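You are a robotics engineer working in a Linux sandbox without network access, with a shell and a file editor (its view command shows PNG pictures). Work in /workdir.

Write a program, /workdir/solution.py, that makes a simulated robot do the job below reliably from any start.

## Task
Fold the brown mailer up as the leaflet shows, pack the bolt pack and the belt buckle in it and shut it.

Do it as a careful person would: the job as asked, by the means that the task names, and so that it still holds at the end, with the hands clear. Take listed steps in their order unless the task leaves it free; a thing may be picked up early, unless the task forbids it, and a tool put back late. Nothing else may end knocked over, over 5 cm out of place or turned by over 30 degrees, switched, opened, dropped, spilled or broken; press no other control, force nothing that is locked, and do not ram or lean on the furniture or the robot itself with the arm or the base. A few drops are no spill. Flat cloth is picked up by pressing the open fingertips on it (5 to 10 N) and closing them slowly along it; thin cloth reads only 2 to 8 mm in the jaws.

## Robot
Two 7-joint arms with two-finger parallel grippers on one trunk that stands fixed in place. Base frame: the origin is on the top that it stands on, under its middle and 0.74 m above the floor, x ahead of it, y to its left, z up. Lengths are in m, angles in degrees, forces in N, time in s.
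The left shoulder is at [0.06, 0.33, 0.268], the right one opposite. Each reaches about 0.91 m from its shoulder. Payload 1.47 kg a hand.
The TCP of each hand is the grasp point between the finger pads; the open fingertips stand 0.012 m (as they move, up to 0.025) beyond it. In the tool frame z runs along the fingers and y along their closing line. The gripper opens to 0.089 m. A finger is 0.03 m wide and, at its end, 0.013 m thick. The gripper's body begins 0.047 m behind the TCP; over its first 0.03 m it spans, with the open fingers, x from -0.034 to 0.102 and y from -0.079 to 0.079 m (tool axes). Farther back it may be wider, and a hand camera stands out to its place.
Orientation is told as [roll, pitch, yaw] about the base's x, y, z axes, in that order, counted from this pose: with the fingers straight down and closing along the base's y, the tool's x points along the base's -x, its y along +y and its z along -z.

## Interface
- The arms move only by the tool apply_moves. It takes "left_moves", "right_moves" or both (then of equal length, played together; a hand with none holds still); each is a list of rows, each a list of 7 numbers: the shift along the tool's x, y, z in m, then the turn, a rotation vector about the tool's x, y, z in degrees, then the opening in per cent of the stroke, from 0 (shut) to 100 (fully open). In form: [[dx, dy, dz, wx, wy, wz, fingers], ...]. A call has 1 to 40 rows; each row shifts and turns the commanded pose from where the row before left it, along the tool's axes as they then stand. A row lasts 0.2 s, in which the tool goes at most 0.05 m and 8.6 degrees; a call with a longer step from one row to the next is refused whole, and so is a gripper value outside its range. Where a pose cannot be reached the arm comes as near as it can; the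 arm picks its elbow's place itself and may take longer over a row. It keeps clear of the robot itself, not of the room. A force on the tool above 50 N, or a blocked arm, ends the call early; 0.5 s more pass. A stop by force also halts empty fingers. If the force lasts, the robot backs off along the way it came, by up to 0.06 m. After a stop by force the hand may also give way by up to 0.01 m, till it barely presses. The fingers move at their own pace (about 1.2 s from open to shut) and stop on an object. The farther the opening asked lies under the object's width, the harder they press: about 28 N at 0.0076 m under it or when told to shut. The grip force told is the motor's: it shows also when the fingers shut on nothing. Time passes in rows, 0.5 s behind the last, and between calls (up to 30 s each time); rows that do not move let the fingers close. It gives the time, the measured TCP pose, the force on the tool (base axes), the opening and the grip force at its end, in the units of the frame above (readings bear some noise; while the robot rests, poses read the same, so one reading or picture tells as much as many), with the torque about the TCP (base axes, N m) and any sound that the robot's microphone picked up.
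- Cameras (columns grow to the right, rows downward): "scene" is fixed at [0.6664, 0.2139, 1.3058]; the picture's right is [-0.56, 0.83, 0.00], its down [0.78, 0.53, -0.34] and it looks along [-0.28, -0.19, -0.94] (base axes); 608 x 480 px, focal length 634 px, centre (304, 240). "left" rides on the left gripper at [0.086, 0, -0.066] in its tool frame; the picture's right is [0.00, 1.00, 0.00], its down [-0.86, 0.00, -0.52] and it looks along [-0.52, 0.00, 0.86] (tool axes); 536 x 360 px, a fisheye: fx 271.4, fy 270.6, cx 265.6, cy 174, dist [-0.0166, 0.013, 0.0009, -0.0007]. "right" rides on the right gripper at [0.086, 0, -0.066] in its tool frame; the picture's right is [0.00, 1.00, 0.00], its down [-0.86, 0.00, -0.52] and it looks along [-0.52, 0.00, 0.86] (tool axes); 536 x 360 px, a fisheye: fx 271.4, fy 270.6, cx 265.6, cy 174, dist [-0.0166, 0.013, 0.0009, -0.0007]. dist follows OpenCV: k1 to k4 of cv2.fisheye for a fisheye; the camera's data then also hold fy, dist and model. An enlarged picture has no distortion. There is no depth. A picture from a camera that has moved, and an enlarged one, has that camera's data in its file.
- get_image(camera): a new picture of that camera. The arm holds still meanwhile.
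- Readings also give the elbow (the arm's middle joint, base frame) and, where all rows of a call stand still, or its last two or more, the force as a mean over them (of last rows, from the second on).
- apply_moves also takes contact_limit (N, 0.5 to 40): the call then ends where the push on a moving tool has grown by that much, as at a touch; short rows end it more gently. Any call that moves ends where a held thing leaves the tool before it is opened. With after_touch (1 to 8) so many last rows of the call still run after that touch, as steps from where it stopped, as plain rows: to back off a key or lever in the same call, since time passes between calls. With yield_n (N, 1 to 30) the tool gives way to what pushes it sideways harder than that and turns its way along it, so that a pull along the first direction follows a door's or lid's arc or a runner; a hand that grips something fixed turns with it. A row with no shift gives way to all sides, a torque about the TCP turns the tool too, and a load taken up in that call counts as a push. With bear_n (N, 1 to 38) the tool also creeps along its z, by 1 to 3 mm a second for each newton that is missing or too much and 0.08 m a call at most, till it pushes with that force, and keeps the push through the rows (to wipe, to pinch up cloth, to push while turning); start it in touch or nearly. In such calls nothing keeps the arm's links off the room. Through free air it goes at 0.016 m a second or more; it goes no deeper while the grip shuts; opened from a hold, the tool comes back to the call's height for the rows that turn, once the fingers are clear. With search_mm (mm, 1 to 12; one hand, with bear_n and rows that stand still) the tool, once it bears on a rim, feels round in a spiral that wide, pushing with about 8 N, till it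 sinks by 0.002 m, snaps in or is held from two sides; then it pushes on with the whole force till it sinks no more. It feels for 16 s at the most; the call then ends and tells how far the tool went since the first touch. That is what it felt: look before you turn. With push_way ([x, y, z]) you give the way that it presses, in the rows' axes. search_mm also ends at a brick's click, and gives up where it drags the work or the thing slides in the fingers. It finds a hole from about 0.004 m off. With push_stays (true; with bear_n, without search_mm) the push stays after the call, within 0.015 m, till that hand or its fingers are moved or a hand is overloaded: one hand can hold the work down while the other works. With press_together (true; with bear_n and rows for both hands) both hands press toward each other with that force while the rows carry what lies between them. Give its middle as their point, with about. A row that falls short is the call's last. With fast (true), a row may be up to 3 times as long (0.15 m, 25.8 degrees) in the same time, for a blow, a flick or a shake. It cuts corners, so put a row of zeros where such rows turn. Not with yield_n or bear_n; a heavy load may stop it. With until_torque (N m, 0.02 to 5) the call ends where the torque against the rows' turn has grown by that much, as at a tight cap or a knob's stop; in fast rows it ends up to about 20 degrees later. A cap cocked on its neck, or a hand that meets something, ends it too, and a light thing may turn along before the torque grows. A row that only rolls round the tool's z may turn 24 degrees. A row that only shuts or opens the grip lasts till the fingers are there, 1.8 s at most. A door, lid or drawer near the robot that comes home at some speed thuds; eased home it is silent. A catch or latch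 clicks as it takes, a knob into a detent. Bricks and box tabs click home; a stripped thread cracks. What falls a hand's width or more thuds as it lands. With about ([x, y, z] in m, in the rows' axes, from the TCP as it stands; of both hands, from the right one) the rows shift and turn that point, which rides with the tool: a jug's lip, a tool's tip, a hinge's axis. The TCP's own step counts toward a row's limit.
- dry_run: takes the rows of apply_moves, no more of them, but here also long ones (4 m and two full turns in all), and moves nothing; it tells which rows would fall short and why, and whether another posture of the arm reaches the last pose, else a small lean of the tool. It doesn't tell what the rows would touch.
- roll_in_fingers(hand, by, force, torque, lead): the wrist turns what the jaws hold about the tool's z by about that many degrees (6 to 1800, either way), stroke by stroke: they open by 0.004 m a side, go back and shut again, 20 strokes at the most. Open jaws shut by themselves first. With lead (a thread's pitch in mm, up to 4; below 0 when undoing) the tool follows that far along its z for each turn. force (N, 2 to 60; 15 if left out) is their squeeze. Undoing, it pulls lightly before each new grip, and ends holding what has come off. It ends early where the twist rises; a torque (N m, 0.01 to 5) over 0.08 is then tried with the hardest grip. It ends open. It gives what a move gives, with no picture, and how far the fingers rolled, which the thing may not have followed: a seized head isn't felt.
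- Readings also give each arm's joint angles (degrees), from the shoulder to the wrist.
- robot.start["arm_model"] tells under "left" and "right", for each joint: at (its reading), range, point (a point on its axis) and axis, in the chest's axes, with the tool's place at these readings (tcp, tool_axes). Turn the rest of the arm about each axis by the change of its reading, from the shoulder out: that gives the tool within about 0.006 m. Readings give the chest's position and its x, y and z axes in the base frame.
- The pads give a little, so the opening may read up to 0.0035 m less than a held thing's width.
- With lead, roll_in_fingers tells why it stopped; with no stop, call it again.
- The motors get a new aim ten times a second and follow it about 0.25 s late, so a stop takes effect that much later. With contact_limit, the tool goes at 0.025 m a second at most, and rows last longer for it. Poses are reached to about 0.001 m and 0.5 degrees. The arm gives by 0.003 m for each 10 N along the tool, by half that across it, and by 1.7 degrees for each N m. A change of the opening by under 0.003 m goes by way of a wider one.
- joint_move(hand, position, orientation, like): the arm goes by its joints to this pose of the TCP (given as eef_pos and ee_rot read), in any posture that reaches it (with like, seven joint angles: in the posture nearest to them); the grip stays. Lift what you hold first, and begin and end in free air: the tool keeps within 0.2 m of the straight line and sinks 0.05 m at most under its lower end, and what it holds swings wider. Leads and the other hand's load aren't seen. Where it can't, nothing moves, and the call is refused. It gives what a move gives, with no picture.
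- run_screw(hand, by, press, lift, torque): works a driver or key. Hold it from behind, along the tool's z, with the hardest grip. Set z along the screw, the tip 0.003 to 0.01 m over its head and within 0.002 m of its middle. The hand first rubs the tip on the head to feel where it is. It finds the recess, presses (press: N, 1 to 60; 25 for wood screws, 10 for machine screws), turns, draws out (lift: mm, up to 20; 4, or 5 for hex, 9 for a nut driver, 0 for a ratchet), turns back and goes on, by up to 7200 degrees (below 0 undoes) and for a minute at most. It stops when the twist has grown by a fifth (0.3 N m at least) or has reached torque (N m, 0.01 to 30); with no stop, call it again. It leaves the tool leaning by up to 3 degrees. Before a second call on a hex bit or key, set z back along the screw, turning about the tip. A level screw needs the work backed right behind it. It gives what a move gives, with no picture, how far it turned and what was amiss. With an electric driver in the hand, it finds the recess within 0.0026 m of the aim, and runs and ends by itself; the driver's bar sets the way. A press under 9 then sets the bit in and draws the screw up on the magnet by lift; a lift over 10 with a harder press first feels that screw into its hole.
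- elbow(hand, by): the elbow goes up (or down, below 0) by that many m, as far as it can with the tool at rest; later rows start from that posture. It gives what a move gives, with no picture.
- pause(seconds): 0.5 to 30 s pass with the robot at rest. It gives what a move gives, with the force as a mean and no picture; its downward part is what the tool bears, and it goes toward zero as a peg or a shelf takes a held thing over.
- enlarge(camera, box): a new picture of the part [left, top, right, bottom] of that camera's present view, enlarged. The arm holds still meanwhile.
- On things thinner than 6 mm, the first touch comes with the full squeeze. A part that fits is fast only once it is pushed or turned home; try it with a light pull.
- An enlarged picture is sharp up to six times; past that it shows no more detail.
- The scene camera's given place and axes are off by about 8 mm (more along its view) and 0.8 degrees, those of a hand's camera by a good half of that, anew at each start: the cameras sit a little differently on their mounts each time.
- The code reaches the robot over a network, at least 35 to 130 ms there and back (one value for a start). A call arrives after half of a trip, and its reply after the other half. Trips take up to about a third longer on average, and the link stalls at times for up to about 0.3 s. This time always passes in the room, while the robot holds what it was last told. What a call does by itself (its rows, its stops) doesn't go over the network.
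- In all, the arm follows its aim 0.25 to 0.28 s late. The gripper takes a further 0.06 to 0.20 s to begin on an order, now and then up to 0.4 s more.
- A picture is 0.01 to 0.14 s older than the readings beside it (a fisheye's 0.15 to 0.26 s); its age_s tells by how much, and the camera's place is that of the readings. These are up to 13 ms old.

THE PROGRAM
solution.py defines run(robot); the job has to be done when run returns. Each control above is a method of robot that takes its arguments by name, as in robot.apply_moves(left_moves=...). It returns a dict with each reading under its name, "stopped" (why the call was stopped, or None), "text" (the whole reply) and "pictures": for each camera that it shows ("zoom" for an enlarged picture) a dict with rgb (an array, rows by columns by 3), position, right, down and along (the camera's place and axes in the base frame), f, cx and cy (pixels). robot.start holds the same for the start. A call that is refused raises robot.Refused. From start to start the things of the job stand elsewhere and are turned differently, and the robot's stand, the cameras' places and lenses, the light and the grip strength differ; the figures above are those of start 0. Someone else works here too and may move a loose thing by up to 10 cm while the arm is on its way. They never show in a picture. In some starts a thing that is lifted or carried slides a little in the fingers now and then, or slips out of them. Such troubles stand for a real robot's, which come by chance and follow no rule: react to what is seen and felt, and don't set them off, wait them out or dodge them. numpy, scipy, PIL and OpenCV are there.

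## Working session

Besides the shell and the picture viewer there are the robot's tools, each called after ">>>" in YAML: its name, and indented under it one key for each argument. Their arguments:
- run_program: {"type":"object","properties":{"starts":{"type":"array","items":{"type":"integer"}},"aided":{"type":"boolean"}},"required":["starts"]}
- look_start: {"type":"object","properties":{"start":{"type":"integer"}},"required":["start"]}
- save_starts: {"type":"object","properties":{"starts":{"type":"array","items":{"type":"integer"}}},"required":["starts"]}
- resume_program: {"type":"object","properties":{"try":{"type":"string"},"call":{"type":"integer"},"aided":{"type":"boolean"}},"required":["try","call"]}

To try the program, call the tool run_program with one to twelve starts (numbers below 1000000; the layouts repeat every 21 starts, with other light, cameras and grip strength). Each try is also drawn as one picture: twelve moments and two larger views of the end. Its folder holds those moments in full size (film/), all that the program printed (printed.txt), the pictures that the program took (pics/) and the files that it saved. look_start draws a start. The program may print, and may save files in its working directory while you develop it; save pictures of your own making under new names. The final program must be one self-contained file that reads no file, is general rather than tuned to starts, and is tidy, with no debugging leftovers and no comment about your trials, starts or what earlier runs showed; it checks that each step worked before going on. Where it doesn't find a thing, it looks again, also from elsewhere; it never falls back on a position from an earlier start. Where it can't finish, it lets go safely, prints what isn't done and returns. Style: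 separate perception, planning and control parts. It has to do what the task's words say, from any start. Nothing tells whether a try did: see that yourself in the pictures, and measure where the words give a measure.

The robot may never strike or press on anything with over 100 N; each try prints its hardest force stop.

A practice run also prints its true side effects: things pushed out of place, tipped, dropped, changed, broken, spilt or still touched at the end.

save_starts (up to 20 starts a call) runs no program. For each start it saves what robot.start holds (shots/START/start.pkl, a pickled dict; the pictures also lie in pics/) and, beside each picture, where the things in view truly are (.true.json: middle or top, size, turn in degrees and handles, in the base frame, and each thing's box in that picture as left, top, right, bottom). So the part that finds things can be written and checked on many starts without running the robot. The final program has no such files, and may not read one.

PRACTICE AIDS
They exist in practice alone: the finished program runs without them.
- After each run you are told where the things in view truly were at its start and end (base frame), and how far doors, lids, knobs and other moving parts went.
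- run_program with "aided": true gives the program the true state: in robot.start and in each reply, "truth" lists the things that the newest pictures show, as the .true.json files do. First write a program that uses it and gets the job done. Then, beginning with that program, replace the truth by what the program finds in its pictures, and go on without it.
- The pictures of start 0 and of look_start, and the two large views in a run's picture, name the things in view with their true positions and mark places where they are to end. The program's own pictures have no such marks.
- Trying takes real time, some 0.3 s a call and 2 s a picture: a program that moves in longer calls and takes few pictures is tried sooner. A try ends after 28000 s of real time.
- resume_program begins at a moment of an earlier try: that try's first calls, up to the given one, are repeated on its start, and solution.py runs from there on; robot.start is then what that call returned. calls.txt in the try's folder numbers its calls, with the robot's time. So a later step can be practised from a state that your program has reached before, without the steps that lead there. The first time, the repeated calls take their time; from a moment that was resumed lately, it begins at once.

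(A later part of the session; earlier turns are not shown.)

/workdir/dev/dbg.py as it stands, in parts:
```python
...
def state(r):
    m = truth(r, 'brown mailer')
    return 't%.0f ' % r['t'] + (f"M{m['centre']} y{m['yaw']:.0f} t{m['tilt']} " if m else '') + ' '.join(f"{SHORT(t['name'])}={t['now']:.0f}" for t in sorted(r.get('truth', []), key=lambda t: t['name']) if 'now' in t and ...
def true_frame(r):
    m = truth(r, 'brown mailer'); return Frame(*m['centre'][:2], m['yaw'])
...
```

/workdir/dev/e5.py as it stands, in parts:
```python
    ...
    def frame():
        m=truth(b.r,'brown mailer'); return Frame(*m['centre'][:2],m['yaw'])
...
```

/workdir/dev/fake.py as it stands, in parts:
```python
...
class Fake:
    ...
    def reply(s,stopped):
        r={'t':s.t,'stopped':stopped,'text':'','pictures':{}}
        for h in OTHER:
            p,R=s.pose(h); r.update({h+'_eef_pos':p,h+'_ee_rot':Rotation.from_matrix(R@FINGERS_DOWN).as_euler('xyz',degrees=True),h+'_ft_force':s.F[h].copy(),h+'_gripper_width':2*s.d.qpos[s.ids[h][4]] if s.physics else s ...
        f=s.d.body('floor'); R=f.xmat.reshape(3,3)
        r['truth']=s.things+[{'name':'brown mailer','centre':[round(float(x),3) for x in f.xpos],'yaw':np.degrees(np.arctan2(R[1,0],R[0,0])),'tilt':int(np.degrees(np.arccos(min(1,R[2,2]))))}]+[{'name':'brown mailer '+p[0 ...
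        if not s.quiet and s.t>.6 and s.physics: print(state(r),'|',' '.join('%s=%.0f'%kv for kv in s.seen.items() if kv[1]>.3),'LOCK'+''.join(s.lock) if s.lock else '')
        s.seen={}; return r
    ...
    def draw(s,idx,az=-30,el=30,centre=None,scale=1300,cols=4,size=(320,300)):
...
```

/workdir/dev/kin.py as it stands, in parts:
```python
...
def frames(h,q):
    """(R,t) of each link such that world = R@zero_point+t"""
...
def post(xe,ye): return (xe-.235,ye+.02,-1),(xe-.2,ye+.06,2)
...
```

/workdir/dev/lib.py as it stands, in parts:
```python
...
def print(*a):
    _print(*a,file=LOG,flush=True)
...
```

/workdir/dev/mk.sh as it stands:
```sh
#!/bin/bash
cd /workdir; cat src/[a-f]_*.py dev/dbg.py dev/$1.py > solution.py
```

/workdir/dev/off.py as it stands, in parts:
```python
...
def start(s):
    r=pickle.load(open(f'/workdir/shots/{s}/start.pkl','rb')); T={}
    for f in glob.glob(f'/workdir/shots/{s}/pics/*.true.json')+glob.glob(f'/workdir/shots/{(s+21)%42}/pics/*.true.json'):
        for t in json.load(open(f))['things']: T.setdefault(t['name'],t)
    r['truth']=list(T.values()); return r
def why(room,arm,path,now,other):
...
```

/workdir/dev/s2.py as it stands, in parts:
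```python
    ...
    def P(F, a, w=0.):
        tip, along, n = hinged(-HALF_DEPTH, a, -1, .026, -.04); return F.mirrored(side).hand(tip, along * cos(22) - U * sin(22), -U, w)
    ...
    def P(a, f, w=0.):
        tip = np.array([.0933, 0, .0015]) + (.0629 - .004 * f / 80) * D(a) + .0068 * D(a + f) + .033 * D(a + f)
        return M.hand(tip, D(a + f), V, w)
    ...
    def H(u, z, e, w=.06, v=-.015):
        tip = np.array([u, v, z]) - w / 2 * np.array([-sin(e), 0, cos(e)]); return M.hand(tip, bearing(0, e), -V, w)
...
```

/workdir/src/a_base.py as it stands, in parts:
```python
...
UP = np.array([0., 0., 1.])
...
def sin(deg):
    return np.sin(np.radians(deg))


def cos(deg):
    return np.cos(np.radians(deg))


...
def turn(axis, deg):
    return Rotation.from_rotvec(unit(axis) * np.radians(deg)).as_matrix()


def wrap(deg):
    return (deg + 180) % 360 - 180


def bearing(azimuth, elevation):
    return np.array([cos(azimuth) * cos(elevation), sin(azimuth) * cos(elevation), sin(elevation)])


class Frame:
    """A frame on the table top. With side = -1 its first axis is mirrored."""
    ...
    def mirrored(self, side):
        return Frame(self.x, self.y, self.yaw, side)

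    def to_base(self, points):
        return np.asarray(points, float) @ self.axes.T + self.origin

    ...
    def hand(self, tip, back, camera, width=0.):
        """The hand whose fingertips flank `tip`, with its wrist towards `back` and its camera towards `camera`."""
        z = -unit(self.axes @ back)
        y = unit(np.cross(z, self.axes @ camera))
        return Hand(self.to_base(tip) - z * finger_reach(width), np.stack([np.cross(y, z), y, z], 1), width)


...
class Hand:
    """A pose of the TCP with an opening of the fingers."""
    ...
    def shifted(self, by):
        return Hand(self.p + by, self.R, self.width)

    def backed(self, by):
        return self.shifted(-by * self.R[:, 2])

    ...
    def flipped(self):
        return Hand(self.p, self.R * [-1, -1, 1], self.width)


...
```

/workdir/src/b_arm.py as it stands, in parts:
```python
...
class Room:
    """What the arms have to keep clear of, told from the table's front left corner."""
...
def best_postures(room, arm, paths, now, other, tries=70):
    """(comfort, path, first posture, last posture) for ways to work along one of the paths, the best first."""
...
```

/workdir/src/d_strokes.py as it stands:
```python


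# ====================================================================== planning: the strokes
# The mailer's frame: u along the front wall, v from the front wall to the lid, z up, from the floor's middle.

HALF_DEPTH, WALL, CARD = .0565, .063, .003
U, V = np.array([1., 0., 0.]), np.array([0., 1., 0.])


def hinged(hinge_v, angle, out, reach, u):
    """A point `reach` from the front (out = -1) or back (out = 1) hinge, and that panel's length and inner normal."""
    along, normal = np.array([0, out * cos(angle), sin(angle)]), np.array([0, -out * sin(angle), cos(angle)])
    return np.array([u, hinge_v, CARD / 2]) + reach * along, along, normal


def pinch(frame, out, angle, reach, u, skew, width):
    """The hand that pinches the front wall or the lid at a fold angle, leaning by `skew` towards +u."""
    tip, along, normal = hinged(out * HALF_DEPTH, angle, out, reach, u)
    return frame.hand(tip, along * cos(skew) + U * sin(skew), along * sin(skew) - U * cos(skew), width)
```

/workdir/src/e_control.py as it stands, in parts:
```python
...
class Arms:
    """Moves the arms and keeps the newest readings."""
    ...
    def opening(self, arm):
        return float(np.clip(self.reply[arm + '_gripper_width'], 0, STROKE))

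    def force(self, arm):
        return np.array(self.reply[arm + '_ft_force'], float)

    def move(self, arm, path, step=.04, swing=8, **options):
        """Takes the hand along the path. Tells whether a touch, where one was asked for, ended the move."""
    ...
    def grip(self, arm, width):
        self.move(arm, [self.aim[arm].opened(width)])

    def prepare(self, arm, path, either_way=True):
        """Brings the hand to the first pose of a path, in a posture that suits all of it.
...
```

```bash
cd /workdir && cat >> src/d_strokes.py <<'E'


def wall_grip(frame, angle, width=0.):
    """The hand that grips the front wall from above, away from the side that is worked on."""
    tip, along, _ = hinged(-HALF_DEPTH, angle, -1, .025, -.055)
    return frame.hand(tip, along * cos(10) - U * sin(10), -U, width)


def paddle(frame, u, v, z=.028):
    """The shut fingers as a paddle that reaches in from the side."""
    return frame.hand((u, v, z), bearing(0, 30), UP)


def flap_pinch(frame, raised, bent, width=0.):
    """The hand that pinches the side flap's end, with its outer wall raised and its top crease bent."""
    knee = np.array([.0933, 0, CARD / 2]) + (WALL - .004 * bent / 80) * bearing(0, raised)
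    return frame.hand(knee + .04 * bearing(0, raised + bent), bearing(0, raised + bent), V, width)


def straddle(frame, u, z, pitch, width=.06):
    """The hand astride the side wall, told by the tip of its inner finger."""
    middle = np.array([u, -.005, z]) - width / 2 * bearing(0, pitch + 90)
    return frame.hand(middle, bearing(0, pitch), -V, width)
E
cat > dev/t3.py <<'E'
exec(open('/workdir/dev/off.py').read())
now=np.array([40,-20,0,127,0,65,-100.])
for C in ((.36,.39),(.31,.39)):
  room=Room(*C)
  for side in(1,-1):
   act,hol=('right','left')[::side]
   for yaw,dx in ((-55,.075),(-45,.07)):
      row=[]
      for y in (-.15,-.1,-.05,0,.05):
        M=Frame(C[0]-dx,y*side,yaw if side>0 else 180-yaw,side)
        def c(arm,w,o=None):
            b=best_postures(room,arm,[w],now,o,40); return (int(1000*b[0][0]),b[0][3]) if b else (-99,None)
        h,q=c(hol,[wall_grip(M,68,.04).backed(.06),wall_grip(M,68),wall_grip(M,90)])
        wing=c(act,[pinch(M,1,0,.13,.108,90,0).backed(.05)]+[pinch(M,1,a,.13,.108,90,0) for a in range(0,137,17)]+[pinch(M,1,73,.13,.108,90,0).backed(.06)])[0]
        ear=c(act,[paddle(M,*p) for p in((.17,-.09),(.07,-.02),(.19,.12),(.07,.04))],q)[0]
        bend=c(act,[flap_pinch(M,0,0).backed(.05)]+[flap_pinch(M,*a) for a in((0,0),(5,40),(10,80),(80,10),(42,38))]+[flap_pinch(M,42,38).backed(.06)],q)[0]
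        roll=c(act,[straddle(M,*a) for a in((.23,.13,28),(.2,.066,28),(.1,.087,38),(.049,.066,60),(.052,.046,78,.048),(.062,.032,90,.036),(.075,.1,90,.03))],q)[0]
        row.append('%3d %3d %3d %3d %3d |'%(h,wing,ear,bend,roll))
      print(C[0],'%2d'%side,yaw,' '.join(row))
E
time python dev/t3.py
```

```text
0.36  1 -55  34  17  29  37  24 |  12  17  30  37  24 |  11  17  30  37  24 |   0  17  30  37  17 |   0  16  30  37  24 |
0.36  1 -45  40 -99  40  40  24 |  17 -99  40  40  24 |   8 -99  40  40  24 |   8 -99  40  40   4 |  -6 -99  40  40  12 |
0.36 -1 -55  34 -67 -10 -32 -19 |  12 -64   0 -15 -24 |  12 -57   3 -18 -23 |   0 -55   9 -21 -23 |   2 -52  14 -15 -12 |
0.36 -1 -45  40 -99   4 -18 -21 |  17 -99   8 -15 -29 |   8 -99  13 -18 -20 |   8 -99  18 -16 -21 |  11 -99  22 -10 -20 |
0.31  1 -55  11  13  30  37  19 | -26  12  30  37  24 | -26  13  30  37  24 | -45  13  30  37  24 | -32  12  30  37  24 |
0.31  1 -45  27  22  40  40  24 | -11  23  40  40  24 | -31  24  40  40  24 | -11  24  40  40  23 | -38  23  40  40  24 |
0.31 -1 -55  11 -59  -7 -24 -29 | -26 -65   2 -26 -21 | -26 -47   6 -28  -6 | -45 -41  10 -19   7 | -32 -27  20  -8  17 |
0.31 -1 -45  27 -30   0 -20 -31 | -11 -21   4 -24 -15 | -31 -17   9 -12   5 | -11 -18  14  -2 -12 | -38   0  18   0  17 |
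real	0m10.206s
user	0m10.228s
sys	0m0.196s
```

```bash
cd /workdir && cat > dev/t4.py <<'E'
exec(open('/workdir/dev/off.py').read())
now=np.array([40,-20,0,127,0,65,-100.])
room=Room(.36,.39); M=Frame(.285,-.05,235,-1)
why(room,'left',[flap_pinch(M,0,0).backed(.05)]+[flap_pinch(M,*a) for a in((0,0),(5,40),(10,80),(80,10),(42,38))]+[flap_pinch(M,42,38).backed(.06)],now,None)
why(room,'left',[straddle(M,*a) for a in((.23,.13,28),(.2,.066,28),(.1,.087,38),(.049,.066,60),(.052,.046,78,.048),(.062,.032,90,.036),(.075,.1,90,.03))],now,None)
for xe,y in((.36,0),(.31,-.1)):
  room=Room(xe,.39); M=Frame(xe-.075,y,-55)
  why(room,'left',[wall_grip(M,68,.04).backed(.06),wall_grip(M,68),wall_grip(M,90)],now,None)
print(start(0)['arm_model']['left'])
E
python dev/t4.py | cut -c1-900
```

```text
  why -0.013 [-24.  67.  21.  92.  37.  96. -61.] [  9.  -8.  24. 137.  17.  53. -13.] J6min 35 J4 92-142 lim 39 fix0=-0.013@15/17:s-15 fix1=0.012@0/17:s-20
  why -0.015 [-23.  66.  19.  92.  38.  97. -62.] [ 12.  -8.  21. 137.  16.  53. -12.] J6min 35 J4 92-142 lim 39 fix0=-0.015@16/17:s-15 fix1=0.015@0/17:s-20
  why 0.003 [  -6.   56.    6.   85. -139.  -86.  -57.] [  58.   24.  -13.  104. -173.  -53.    7.] J6min 44 J4 85-112 lim 2 
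  why 0.000 [  10.   57.  -18.   88. -125.  -95.  -68.] [  77.   27.  -39.  105. -159.  -55.   -6.] J6min 47 J4 88-115 lim 0 
  why 0.000 [  58.  -10.   26.  152.  -30.   43. -131.] [  55.   -6.   10.  163.   -3.   13. -166.] J6min 13 J4 152-163 lim 9 fix0=0.020@4/5:s-15 fix6=0.000@0/5:s-3 fix7=0.005@0/5:s4
  why 0.000 [  66.  -10.   18.  152.  -32.   44. -129.] [  63.   -6.    3.  163.   -6.   14. -164.] J6min 14 J4 152-163 lim 11 fix0=0.017@4/5:s-15 fix6=0.000@0/5:s-3 fix7=0.005@0/5:s4
  why -0.026 [  68.    9.   25.  130.  -35.   53. -120.] [  51.    8.   25.  146.  -21.   19. -140.] J6min 19 J4 130-146 lim 35 fix6=-0.016@0/5:s-5 fix7=-0.026@2/5:s7
  why -0.026 [  63.    9.   30.  130.  -36.   53. -119.] [  46.    8.   30.  146.  -23.   19. -139.] J6min 19 J4 130-146 lim 35 fix6=-0.015@0/5:s-5 fix7=-0.026@2/5:s7
{'at': [37.21, -23.63, -16.93, 130.41, -7.04, 72.43, -156.25], 'range': [[-175.0, 175.0], [-116.0, 118.0], [-175.0, 175.0], [-3.0, 181.0], [-175.0, 175.0], [-95.0, 178.0], [-175.0, 175.0]], 'point': [[0.06, 0.33, 0.0], [0.06, 0.33, 0.0], [-0.0336, 0.401, 0.2685], [0.0123, 0.3854, 0.2886], [0.3363, 0.2531, 0.2585], [0.3363, 0.2531, 0.2585], [0.4058, 0.2225, 0.1615]], 'axis': [[0.0, 0.0, -1.0], [0.6047, 0.7964, 0.0], [0.3193, -0.2424, -0.9161], [0.3661, 0.9232, -0.1167], [-0.8725, 0.3841, 0.3019], [0.4029, 0.9152, 0.0], [0.0, 0.0, 1.0]], 'slides': [False, False, False, False, False, False, False], 'tcp': [0.4058, 0.2225, 0.0117], 'tool_axes': [[-1.0, 0.0001, 0.0], [0.0001, 1.0, 0.0], [0.0, 0.0, -1.0]]}
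```

```bash
cd /workdir && cat > dev/t3.py <<'E'
exec(open('/workdir/dev/off.py').read())
now=np.array([40,-20,0,127,0,65,-100.])
for C in ((.36,.39),(.31,.39)):
  room=Room(*C)
  for side,yaw,dx in((1,-55,.075),(1,-55,.06),(1,-65,.06),(-1,125,.075),(-1,115,.06)):
      act,hol=('right','left')
      row=[]
      for y in (-.15,-.1,-.05,0,.05):
        M=Frame(C[0]-dx,y,yaw,side); room.work=[]
        def c(arm,w,o=None,both=False):
            b=best_postures(room,arm,[w]+both*[[h.flipped() for h in w]],now,o,40); return (int(1000*b[0][0]),b[0][3]) if b else (-99,None)
        w=[wall_grip(M,68,.04).backed(.06),wall_grip(M,68),wall_grip(M,90)]
        h,q=c(hol,w); h2,q2=c(hol,[x.flipped() for x in w]); q=q2 if h2>h else q
        room.work=[(M,((-.14,.04,-1),(.14,.2,.2)))]
        ear=c(act,[paddle(M,*p) for p in((.17,-.09),(.07,-.02),(.19,.12),(.07,.04))],q)[0]; room.work=[(M,((-.14,.09,-1),(.14,.2,.2)))]
        bend=c(act,[flap_pinch(M,0,0).backed(.05)]+[flap_pinch(M,*a) for a in((0,0),(5,40),(10,80),(80,10),(42,38))]+[flap_pinch(M,42,38).backed(.06)],q,True)[0]
        roll=c(act,[straddle(M,*a) for a in((.23,.13,28),(.2,.066,28),(.1,.087,38),(.049,.066,60),(.052,.046,78,.048),(.062,.032,90,.036),(.075,.1,90,.03))],q)[0]
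        row.append('%3d/%3d %3d %3d %3d |'%(h,h2,ear,bend,roll))
      print(C[0],'%4d'%yaw,dx,' '.join(row))
E
time python dev/t3.py
```

```text
0.36  -55 0.075  34/ 40  29  37  16 |  12/ 25  30  37  16 |  11/  8  30  37  24 |   0/  0  30  37  17 |   0/  2  30  37  16 |
0.36  -55 0.06  40/ 40  38  40  24 |  27/ 38  38  40  16 |  22/ 22  38  40  24 |  14/ 15  37  40  13 |   2/ 11  38  40  16 |
0.36  -65 0.06  40/ 40  22   0  24 |  28/ 31  22   0  16 |   5/ 16  22   0  16 |   0/ 14  22   0  16 |  -1/  1  22   0  16 |
0.36  125 0.075  37/ 31  24  37  24 |  33/ 40  24  37  16 |  26/ 40  24  37  16 |  15/ 40  24  37  16 |   5/ 23  24  37  16 |
0.36  115 0.06  40/ 34  22   0  24 |  40/ 40  22   0  24 |  40/ 38  22   0  24 |  40/ 40  22   0  24 |  25/ 40  22   0  16 |
0.31  -55 0.075  11/ 33  30  37  16 | -26/ -2  30  37  16 | -26/-19  30  37  16 | -45/-45  30  37  24 | -32/-32  30  37  24 |
0.31  -55 0.06  18/ 39  38  40  16 | -11/  0  38  40  16 | -11/ -8  38  40  16 | -34/-34  38  40  24 | -26/-26  38  40  24 |
0.31  -65 0.06   0/ 21  22   0  16 |  -4/  0  22   0  16 | -31/-31  22   0  24 | -33/-33  22   0  22 |  -4/ -4  22   0  21 |
0.31  125 0.075  40/ 35  24  37  24 |  40/ 34  24  37  24 |  40/ 33  24  37  24 |  29/ 22  23  37  24 |  15/  7  24  37  24 |
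0.31  115 0.06  40/ 37  13   0  24 |  40/ 40  13   0  24 |  40/ 40  21   0  24 |  36/ 38  22   0  16 |  25/ 32  22   0  16 |
real	0m14.632s
user	0m14.345s
sys	0m0.432s
```

```bash
cd /workdir
cat > dev/s3.py <<'E'
def obstacles(room, M, walls=False, lid=False):
    room.work = [(M, ((-.145, -.11, -1), (.145, .11, .07)))] * walls + [(M, ((-.14, .09, -1), (.14, .2, .2)))] * lid
def slide(M, goal, bulge=(0, 0), by=None):
    by = wrap(goal.yaw - M.yaw) if by is None else by
    return [Frame(M.x + (goal.x - M.x) * f + bulge[0] * sin(180 * f), M.y + (goal.y - M.y) * f + bulge[1] * sin(180 * f), M.yaw + by * f) for f in np.linspace(0, 1, 15)[1:]]
def take(A, side, frames=(), lid=True):
    M = true_frame(A.reply); obstacles(A.room, M, True, lid); P = lambda F, a, w=0.: wall_grip(F.mirrored(side), a, w); E = frames[-1] if frames else M
    w = [P(M, 72, .05).backed(.09), P(M, 72, .05), P(M, 72), P(M, 90)] + [P(F, 90) for F in frames] + [P(E, 68), P(E, 68).backed(.06)]
    w = A.prepare('left', w); A.grip('left', .05); A.move('left', w[:2], step=.02); A.grip('left', 0); trace('grip', A.opening('left'), A.force('left'), state(A.reply))
    A.move('left', w[3:-2], step=.02, swing=5); trace('carried', A.force('left'), state(A.reply))
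def lean(A, by):
    M = true_frame(A.reply); p = M.to_base((0, -HALF_DEPTH, CARD / 2)); h = A.aim['left']
    R = turn(M.axes[:, 0], -by); A.move('left', [Hand(p + R @ (h.p - p), R @ h.R, 0)], swing=5); trace('lean', state(A.reply))
def leave(A):
    lean(A, -18); A.grip('left', .04); A.move('left', [A.aim['left'].backed(.07)]); trace('left', state(A.reply))
def play(A, parts, width, name, look=False, either=False, arm='right'):
    flat = sum([w for w in parts if not callable(w)], []); flip = A.prepare(arm, flat, either)[0] is not flat[0]; A.grip(arm, width)
    for w in parts:
        if callable(w): w(); continue
        A.move(arm, [h.flipped() for h in w] if flip else w, step=.012, swing=5); trace(name, np.round(A.force(arm), 1), '%.4f' % A.opening(arm), state(A.reply), 'CLICK' if 'click' in A.reply['text'] else '')
        if look and hasattr(A.robot, 'enlarge'): A.robot.get_image(camera=arm)
def ears(A, side):
    M = true_frame(A.reply).mirrored(side); obstacles(A.room, M, True, True); H = lambda *p: paddle(M, *p)
    play(A, [[H(.2, -.09, .1), H(.17, -.09), H(.125, -.09), H(.127, -.06), H(.122, -.037), H(.11, -.026), H(.09, -.019), H(.0715, -.024)],
             [H(.1, -.02), H(.17, -.02), H(.19, .12), H(.125, .12), H(.125, .065), H(.122, .048), H(.11, .036), H(.092, .031), H(.071, .038)], [H(.1, .03), H(.18, .03), H(.2, .03, .08)]], 0, 'ear')
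def flap(A, side):
    M = true_frame(A.reply).mirrored(side); obstacles(A.room, M, True, True); P = lambda *a: flap_pinch(M, *a)
    lean(A, -22)
    play(A, [[P(0, 0, .03).backed(.05).shifted((0, 0, .1)), P(0, 0, .03).backed(.05), P(0, 0, .03)], [P(0, 0)], [P(a / 8, a) for a in range(10, 81, 10)], [P(a, 90 - a) for a in range(20, 81, 10)],
             [P(60, 28), P(42, 38)], [P(42, 38, .04)], [P(42, 38, .04).backed(.06)]], .03, 'bend', either=True)
def roll(A, side):
    M = true_frame(A.reply).mirrored(side); obstacles(A.room, M, True, True); H = lambda *a: straddle(M, *a)
    play(A, [[H(.23, .13, 28), H(.205, .066, 28), H(.16, .072, 28), H(.13, .08, 32), H(.1, .087, 38)], lambda: lean(A, 21), [H(.075, .086, 43), H(.058, .08, 47)], [H(.049, .066, 60)], [H(.05, .055, 70, .054)], [H(.052, .046, 78, .048)], [H(.062, .032, 90, .036)], [H(.072, .027, 90, .025)], [H(.09, .025, 90, 0)], [H(.075, .025, 90, .03)], [H(.075, .1, 90, .03)]], .06, 'roll', True)
def run(robot, corner=(.36, .54)):
    A = Arms(robot, Room(*corner))
    try: take(A, 1, slide(true_frame(A.reply), Frame(A.room.front - .06, -.1, -55))); ears(A, 1); flap(A, 1); roll(A, 1)
    except Trouble as e: trace(e, state(A.reply), A.force('right'), A.force('left'))
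E
cat > dev/t2.py <<'E'
exec(open('/workdir/dev/off.py').read()); exec(open('/workdir/dev/fake.py').read()); exec(open('/workdir/dev/s3.py').read())
F=Fake(14,pose=(.28,-.02,-55),ang={'fw':130,'bw':128},joints={'left':[-81,-41,60,126,35,80,145],'right':[-72,89,130,119,-67,124,54]})
trace=lambda *a:print(*a) if a[0]=='prepare' or isinstance(a[0],Trouble) else None
run(F)
n=len(F.film); n and F.draw(list(range(max(0,n-12),n)),scale=1200,az=-55-100,el=25,centre=(.35,-.17,.06))
E
time python dev/t2.py 2>&1 | sed 's/[lr]\.[fpad]*[+-]1:fw=[0-9]* *//g' | cut -c1-170 | tail -26; dev/mk.sh s3
```

```text
t22 M[0.3, -0.101, 0.003] y-55 t0 bw=59 fw=89 rfe=135 | r.f+1:rfe=4 r.pad+1:rfe=1 r.f-1:rfe=4 r.box:riw=1 
t30 M[0.3, -0.1, 0.002] y-55 t0 bw=56 fw=89 rbe=129 rfe=67 rlw=28 | r.f-1:rfe=2 r.f+1:rfe=1 r.f-1:rbe=13 r.cam:rlw=30 r.f+1:rbe=4 r.pad-1:rbe=1 
t34 M[0.3, -0.1, 0.003] y-55 t0 bw=59 fw=89 rbe=65 rfe=67 rlw=28 | r.f+1:rbe=2 r.pad+1:rbe=1 r.f-1:rbe=1 r.pad-1:rbe=1 
t35 M[0.3, -0.101, 0.003] y-55 t0 bw=58 fw=68 rbe=65 rfe=67 rlw=28 | 
prepare right [-65.  81.  61.  87.   3. 106. -29.] 0.040 1
t37 M[0.3, -0.101, 0.003] y-55 t0 bw=58 fw=68 rbe=65 rfe=67 rlw=28 | 
t41 M[0.3, -0.101, 0.003] y-55 t0 bw=58 fw=68 rbe=65 rfe=67 rlw=28 | 
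t42 M[0.3, -0.102, 0.003] y-55 t0 bw=58 fw=68 rbe=65 rfe=67 riw=1 rlw=28 row=-2 | r.pad+1:riw=7 r.pad-1:riw=8 
t47 M[0.298, -0.099, 0.003] y-55 t0 bw=59 fw=69 rbe=65 rfe=67 riw=10 rlw=28 row=11 rwt=69 | r.pad+1:riw=17 r.pad-1:riw=16 
t49 M[0.299, -0.099, 0.003] y-55 t0 bw=57 fw=69 rbe=82 rfe=85 riw=-3 rlw=28 row=78 rwt=15 | r.pad+1:riw=16 r.pad-1:riw=16 
t50 M[0.299, -0.1, 0.002] y-55 t0 bw=59 fw=68 rbe=66 rfe=69 riw=4 rlw=28 row=43 rwt=33 | r.pad+1:riw=14 r.pad-1:riw=15 
t51 M[0.3, -0.1, 0.002] y-55 t0 bw=56 fw=68 rbe=65 rfe=68 riw=5 rlw=28 row=37 rwt=33 | r.pad+1:riw=8 r.pad-1:riw=7 
t53 M[0.3, -0.1, 0.002] y-55 t0 bw=57 fw=68 rbe=65 rfe=67 riw=5 rlw=28 row=36 rwt=32 | 
prepare right [-56.  41.  44. 106.  14.  89. 131.] 0.030 1
t56 M[0.3, -0.1, 0.002] y-55 t0 bw=58 fw=68 rbe=65 rfe=67 riw=5 rlw=28 row=36 rwt=32 | 
t60 M[0.299, -0.1, 0.002] y-55 t0 bw=57 fw=68 rbe=75 rfe=79 riw=10 rlw=28 row=67 rwt=51 | r.f+1:riw=2 
t61 M[0.3, -0.1, 0.002] y-55 t0 bw=58 fw=89 rbe=73 rfe=87 riw=11 rlw=28 row=63 rwt=56 | r.f+1:riw=1 r.pad+1:riw=1 
t63 M[0.299, -0.1, 0.002] y-55 t0 bw=56 fw=89 rbe=95 rfe=89 riw=14 rlw=28 row=87 rwt=60 | r.f+1:riw=1 r.pad+1:riw=3 
t64 M[0.299, -0.099, 0.002] y-55 t0 bw=58 fw=89 rbe=98 rfe=90 riw=41 rlw=28 row=90 rwt=53 | r.pad+1:riw=3 
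t65 M[0.299, -0.099, 0.002] y-55 t0 bw=59 fw=89 rbe=95 rfe=90 riw=65 rlw=28 row=90 rwt=46 | r.pad+1:riw=5 
t66 M[0.299, -0.1, 0.002] y-55 t0 bw=60 fw=89 rbe=90 rfe=89 riw=73 rlw=28 row=88 rwt=51 | r.pad+1:riw=4 
t67 M[0.299, -0.1, 0.002] y-55 t0 bw=61 fw=89 rbe=90 rfe=90 riw=102 rlw=28 row=89 rwt=43 | r.pad+1:riw=4 r.pad-1:row=6 
t68 M[0.301, -0.101, 0.002] y-55 t0 bw=61 fw=89 rbe=89 rfe=90 riw=114 rlw=28 row=89 rwt=40 | r.pad+1:riw=8 r.pad-1:row=16 
t68 M[0.302, -0.103, 0.002] y-56 t0 bw=62 fw=89 rbe=89 rfe=90 riw=118 rlw=28 row=89 rwt=41 | r.pad-1:row=23 r.pad+1:riw=24 r.f+1:riw=10 
t69 M[0.302, -0.103, 0.002] y-56 t0 bw=62 fw=89 rbe=89 rfe=89 riw=112 rlw=28 row=89 rwt=43 | r.pad-1:row=26 r.f+1:riw=5 r.pad+1:riw=18 
t71 M[0.301, -0.101, 0.002] y-55 t0 bw=59 fw=89 rbe=66 rfe=85 riw=60 rlw=28 row=41 rwt=33 | r.f+1:riw=1 r.pad+1:riw=14 r.pad-1:rwt=1 
real	0m22.465s
user	0m22.362s
sys	0m0.275s
```

```bash
cd /workdir && ls -la . src dev runs | head -120
```

```text
.:
total 64
drwxr-xr-x  8 agent agent  4096 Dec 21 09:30 .
drwxr-xr-x 22 root  root   4096 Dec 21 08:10 ..
drwxr-xr-x  2 agent agent  4096 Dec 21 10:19 dev
drwxr-xr-x  2 agent agent  4096 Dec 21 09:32 pics
drwxr-xr-x 24 agent agent  4096 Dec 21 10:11 runs
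drwxr-xr-x 42 agent agent  4096 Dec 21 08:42 shots
-rw-r--r--  1 agent agent 24361 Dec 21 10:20 solution.py
drwxr-xr-x  2 agent agent  4096 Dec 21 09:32 src
drwxr-xr-x  3 agent agent  4096 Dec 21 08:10 start0

dev:
total 144
drwxr-xr-x 2 agent agent  4096 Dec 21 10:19 .
drwxr-xr-x 8 agent agent  4096 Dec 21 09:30 ..
-rw-r--r-- 1 agent agent  1914 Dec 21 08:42 carve.py
-rw-r--r-- 1 agent agent  1309 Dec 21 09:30 dbg.py
-rw-r--r-- 1 agent agent  1002 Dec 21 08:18 e1.py
-rw-r--r-- 1 agent agent  1387 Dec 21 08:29 e2.py
-rw-r--r-- 1 agent agent  1636 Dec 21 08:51 e3.py
-rw-r--r-- 1 agent agent  1473 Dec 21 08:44 e4.py
-rw-r--r-- 1 agent agent  2025 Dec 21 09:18 e5.py
-rw-r--r-- 1 agent agent   232 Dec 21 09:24 e6.py
-rw-r--r-- 1 agent agent   276 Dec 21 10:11 e7.py
-rw-r--r-- 1 agent agent   671 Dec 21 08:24 edge.py
-rw-r--r-- 1 agent agent 13420 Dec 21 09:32 fake.py
-rw-r--r-- 1 agent agent  3180 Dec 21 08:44 kin.py
-rwxr-xr-x 1 agent agent    45 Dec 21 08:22 last.sh
-rw-r--r-- 1 agent agent  6458 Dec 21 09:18 lib.py
-rw-r--r-- 1 agent agent   940 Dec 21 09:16 map.py
-rwxr-xr-x 1 agent agent    79 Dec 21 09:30 mk.sh
-rw-r--r-- 1 agent agent   684 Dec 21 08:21 mont.py
-rw-r--r-- 1 agent agent  2413 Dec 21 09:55 off.py
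-rw-r--r-- 1 agent agent  5669 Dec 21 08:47 plan.py
-rw-r--r-- 1 agent agent   719 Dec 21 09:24 rect.py
-rw-r--r-- 1 agent agent  5510 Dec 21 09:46 s1.py
-rw-r--r-- 1 agent agent  7539 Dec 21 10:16 s2.py
-rw-r--r-- 1 agent agent  3650 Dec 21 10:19 s3.py
-rw-r--r-- 1 agent agent  1404 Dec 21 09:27 t1.py
-rw-r--r-- 1 agent agent   455 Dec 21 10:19 t2.py
-rw-r--r-- 1 agent agent  1308 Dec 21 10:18 t3.py
-rw-r--r-- 1 agent agent   656 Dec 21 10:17 t4.py

runs:
total 96
drwxr-xr-x 24 agent agent 4096 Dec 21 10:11 .
drwxr-xr-x  8 agent agent 4096 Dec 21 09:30 ..
drwxr-xr-x  4 agent agent 4096 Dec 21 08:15 002_start1
drwxr-xr-x  4 agent agent 4096 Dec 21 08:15 002_start11
drwxr-xr-x  4 agent agent 4096 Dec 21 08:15 002_start8
drwxr-xr-x  4 agent agent 4096 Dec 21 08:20 003_start11
drwxr-xr-x  4 agent agent 4096 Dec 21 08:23 004_start11
drwxr-xr-x  4 agent agent 4096 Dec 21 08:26 005_start11
drwxr-xr-x  4 agent agent 4096 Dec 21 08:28 006_start12
drwxr-xr-x  4 agent agent 4096 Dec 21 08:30 007_start8
drwxr-xr-x  4 agent agent 4096 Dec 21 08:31 008_start14
drwxr-xr-x  4 agent agent 4096 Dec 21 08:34 009_start14
drwxr-xr-x  4 agent agent 4096 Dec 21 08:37 010_start11
drwxr-xr-x  4 agent agent 4096 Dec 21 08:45 012_start33
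drwxr-xr-x  4 agent agent 4096 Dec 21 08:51 013_start11
drwxr-xr-x  4 agent agent 4096 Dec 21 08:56 014_start11
drwxr-xr-x  3 agent agent 4096 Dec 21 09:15 015_start11
drwxr-xr-x  3 agent agent 4096 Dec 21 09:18 016_start11
drwxr-xr-x  3 agent agent 4096 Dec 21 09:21 017_start11
drwxr-xr-x  4 agent agent 4096 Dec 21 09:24 018_start2
drwxr-xr-x  4 agent agent 4096 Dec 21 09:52 019_start14
drwxr-xr-x  4 agent agent 4096 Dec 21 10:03 020_start14
drwxr-xr-x  4 agent agent 4096 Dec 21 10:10 021_start14
drwxr-xr-x  3 agent agent 4096 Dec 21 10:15 022_start14

src:
total 36
drwxr-xr-x 2 agent agent  4096 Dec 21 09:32 .
drwxr-xr-x 8 agent agent  4096 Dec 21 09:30 ..
-rw-r--r-- 1 agent agent  3108 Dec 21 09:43 a_base.py
-rw-r--r-- 1 agent agent 10100 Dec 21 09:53 b_arm.py
-rw-r--r-- 1 agent agent  2022 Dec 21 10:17 d_strokes.py
-rw-r--r-- 1 agent agent  4172 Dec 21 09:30 e_control.py
```

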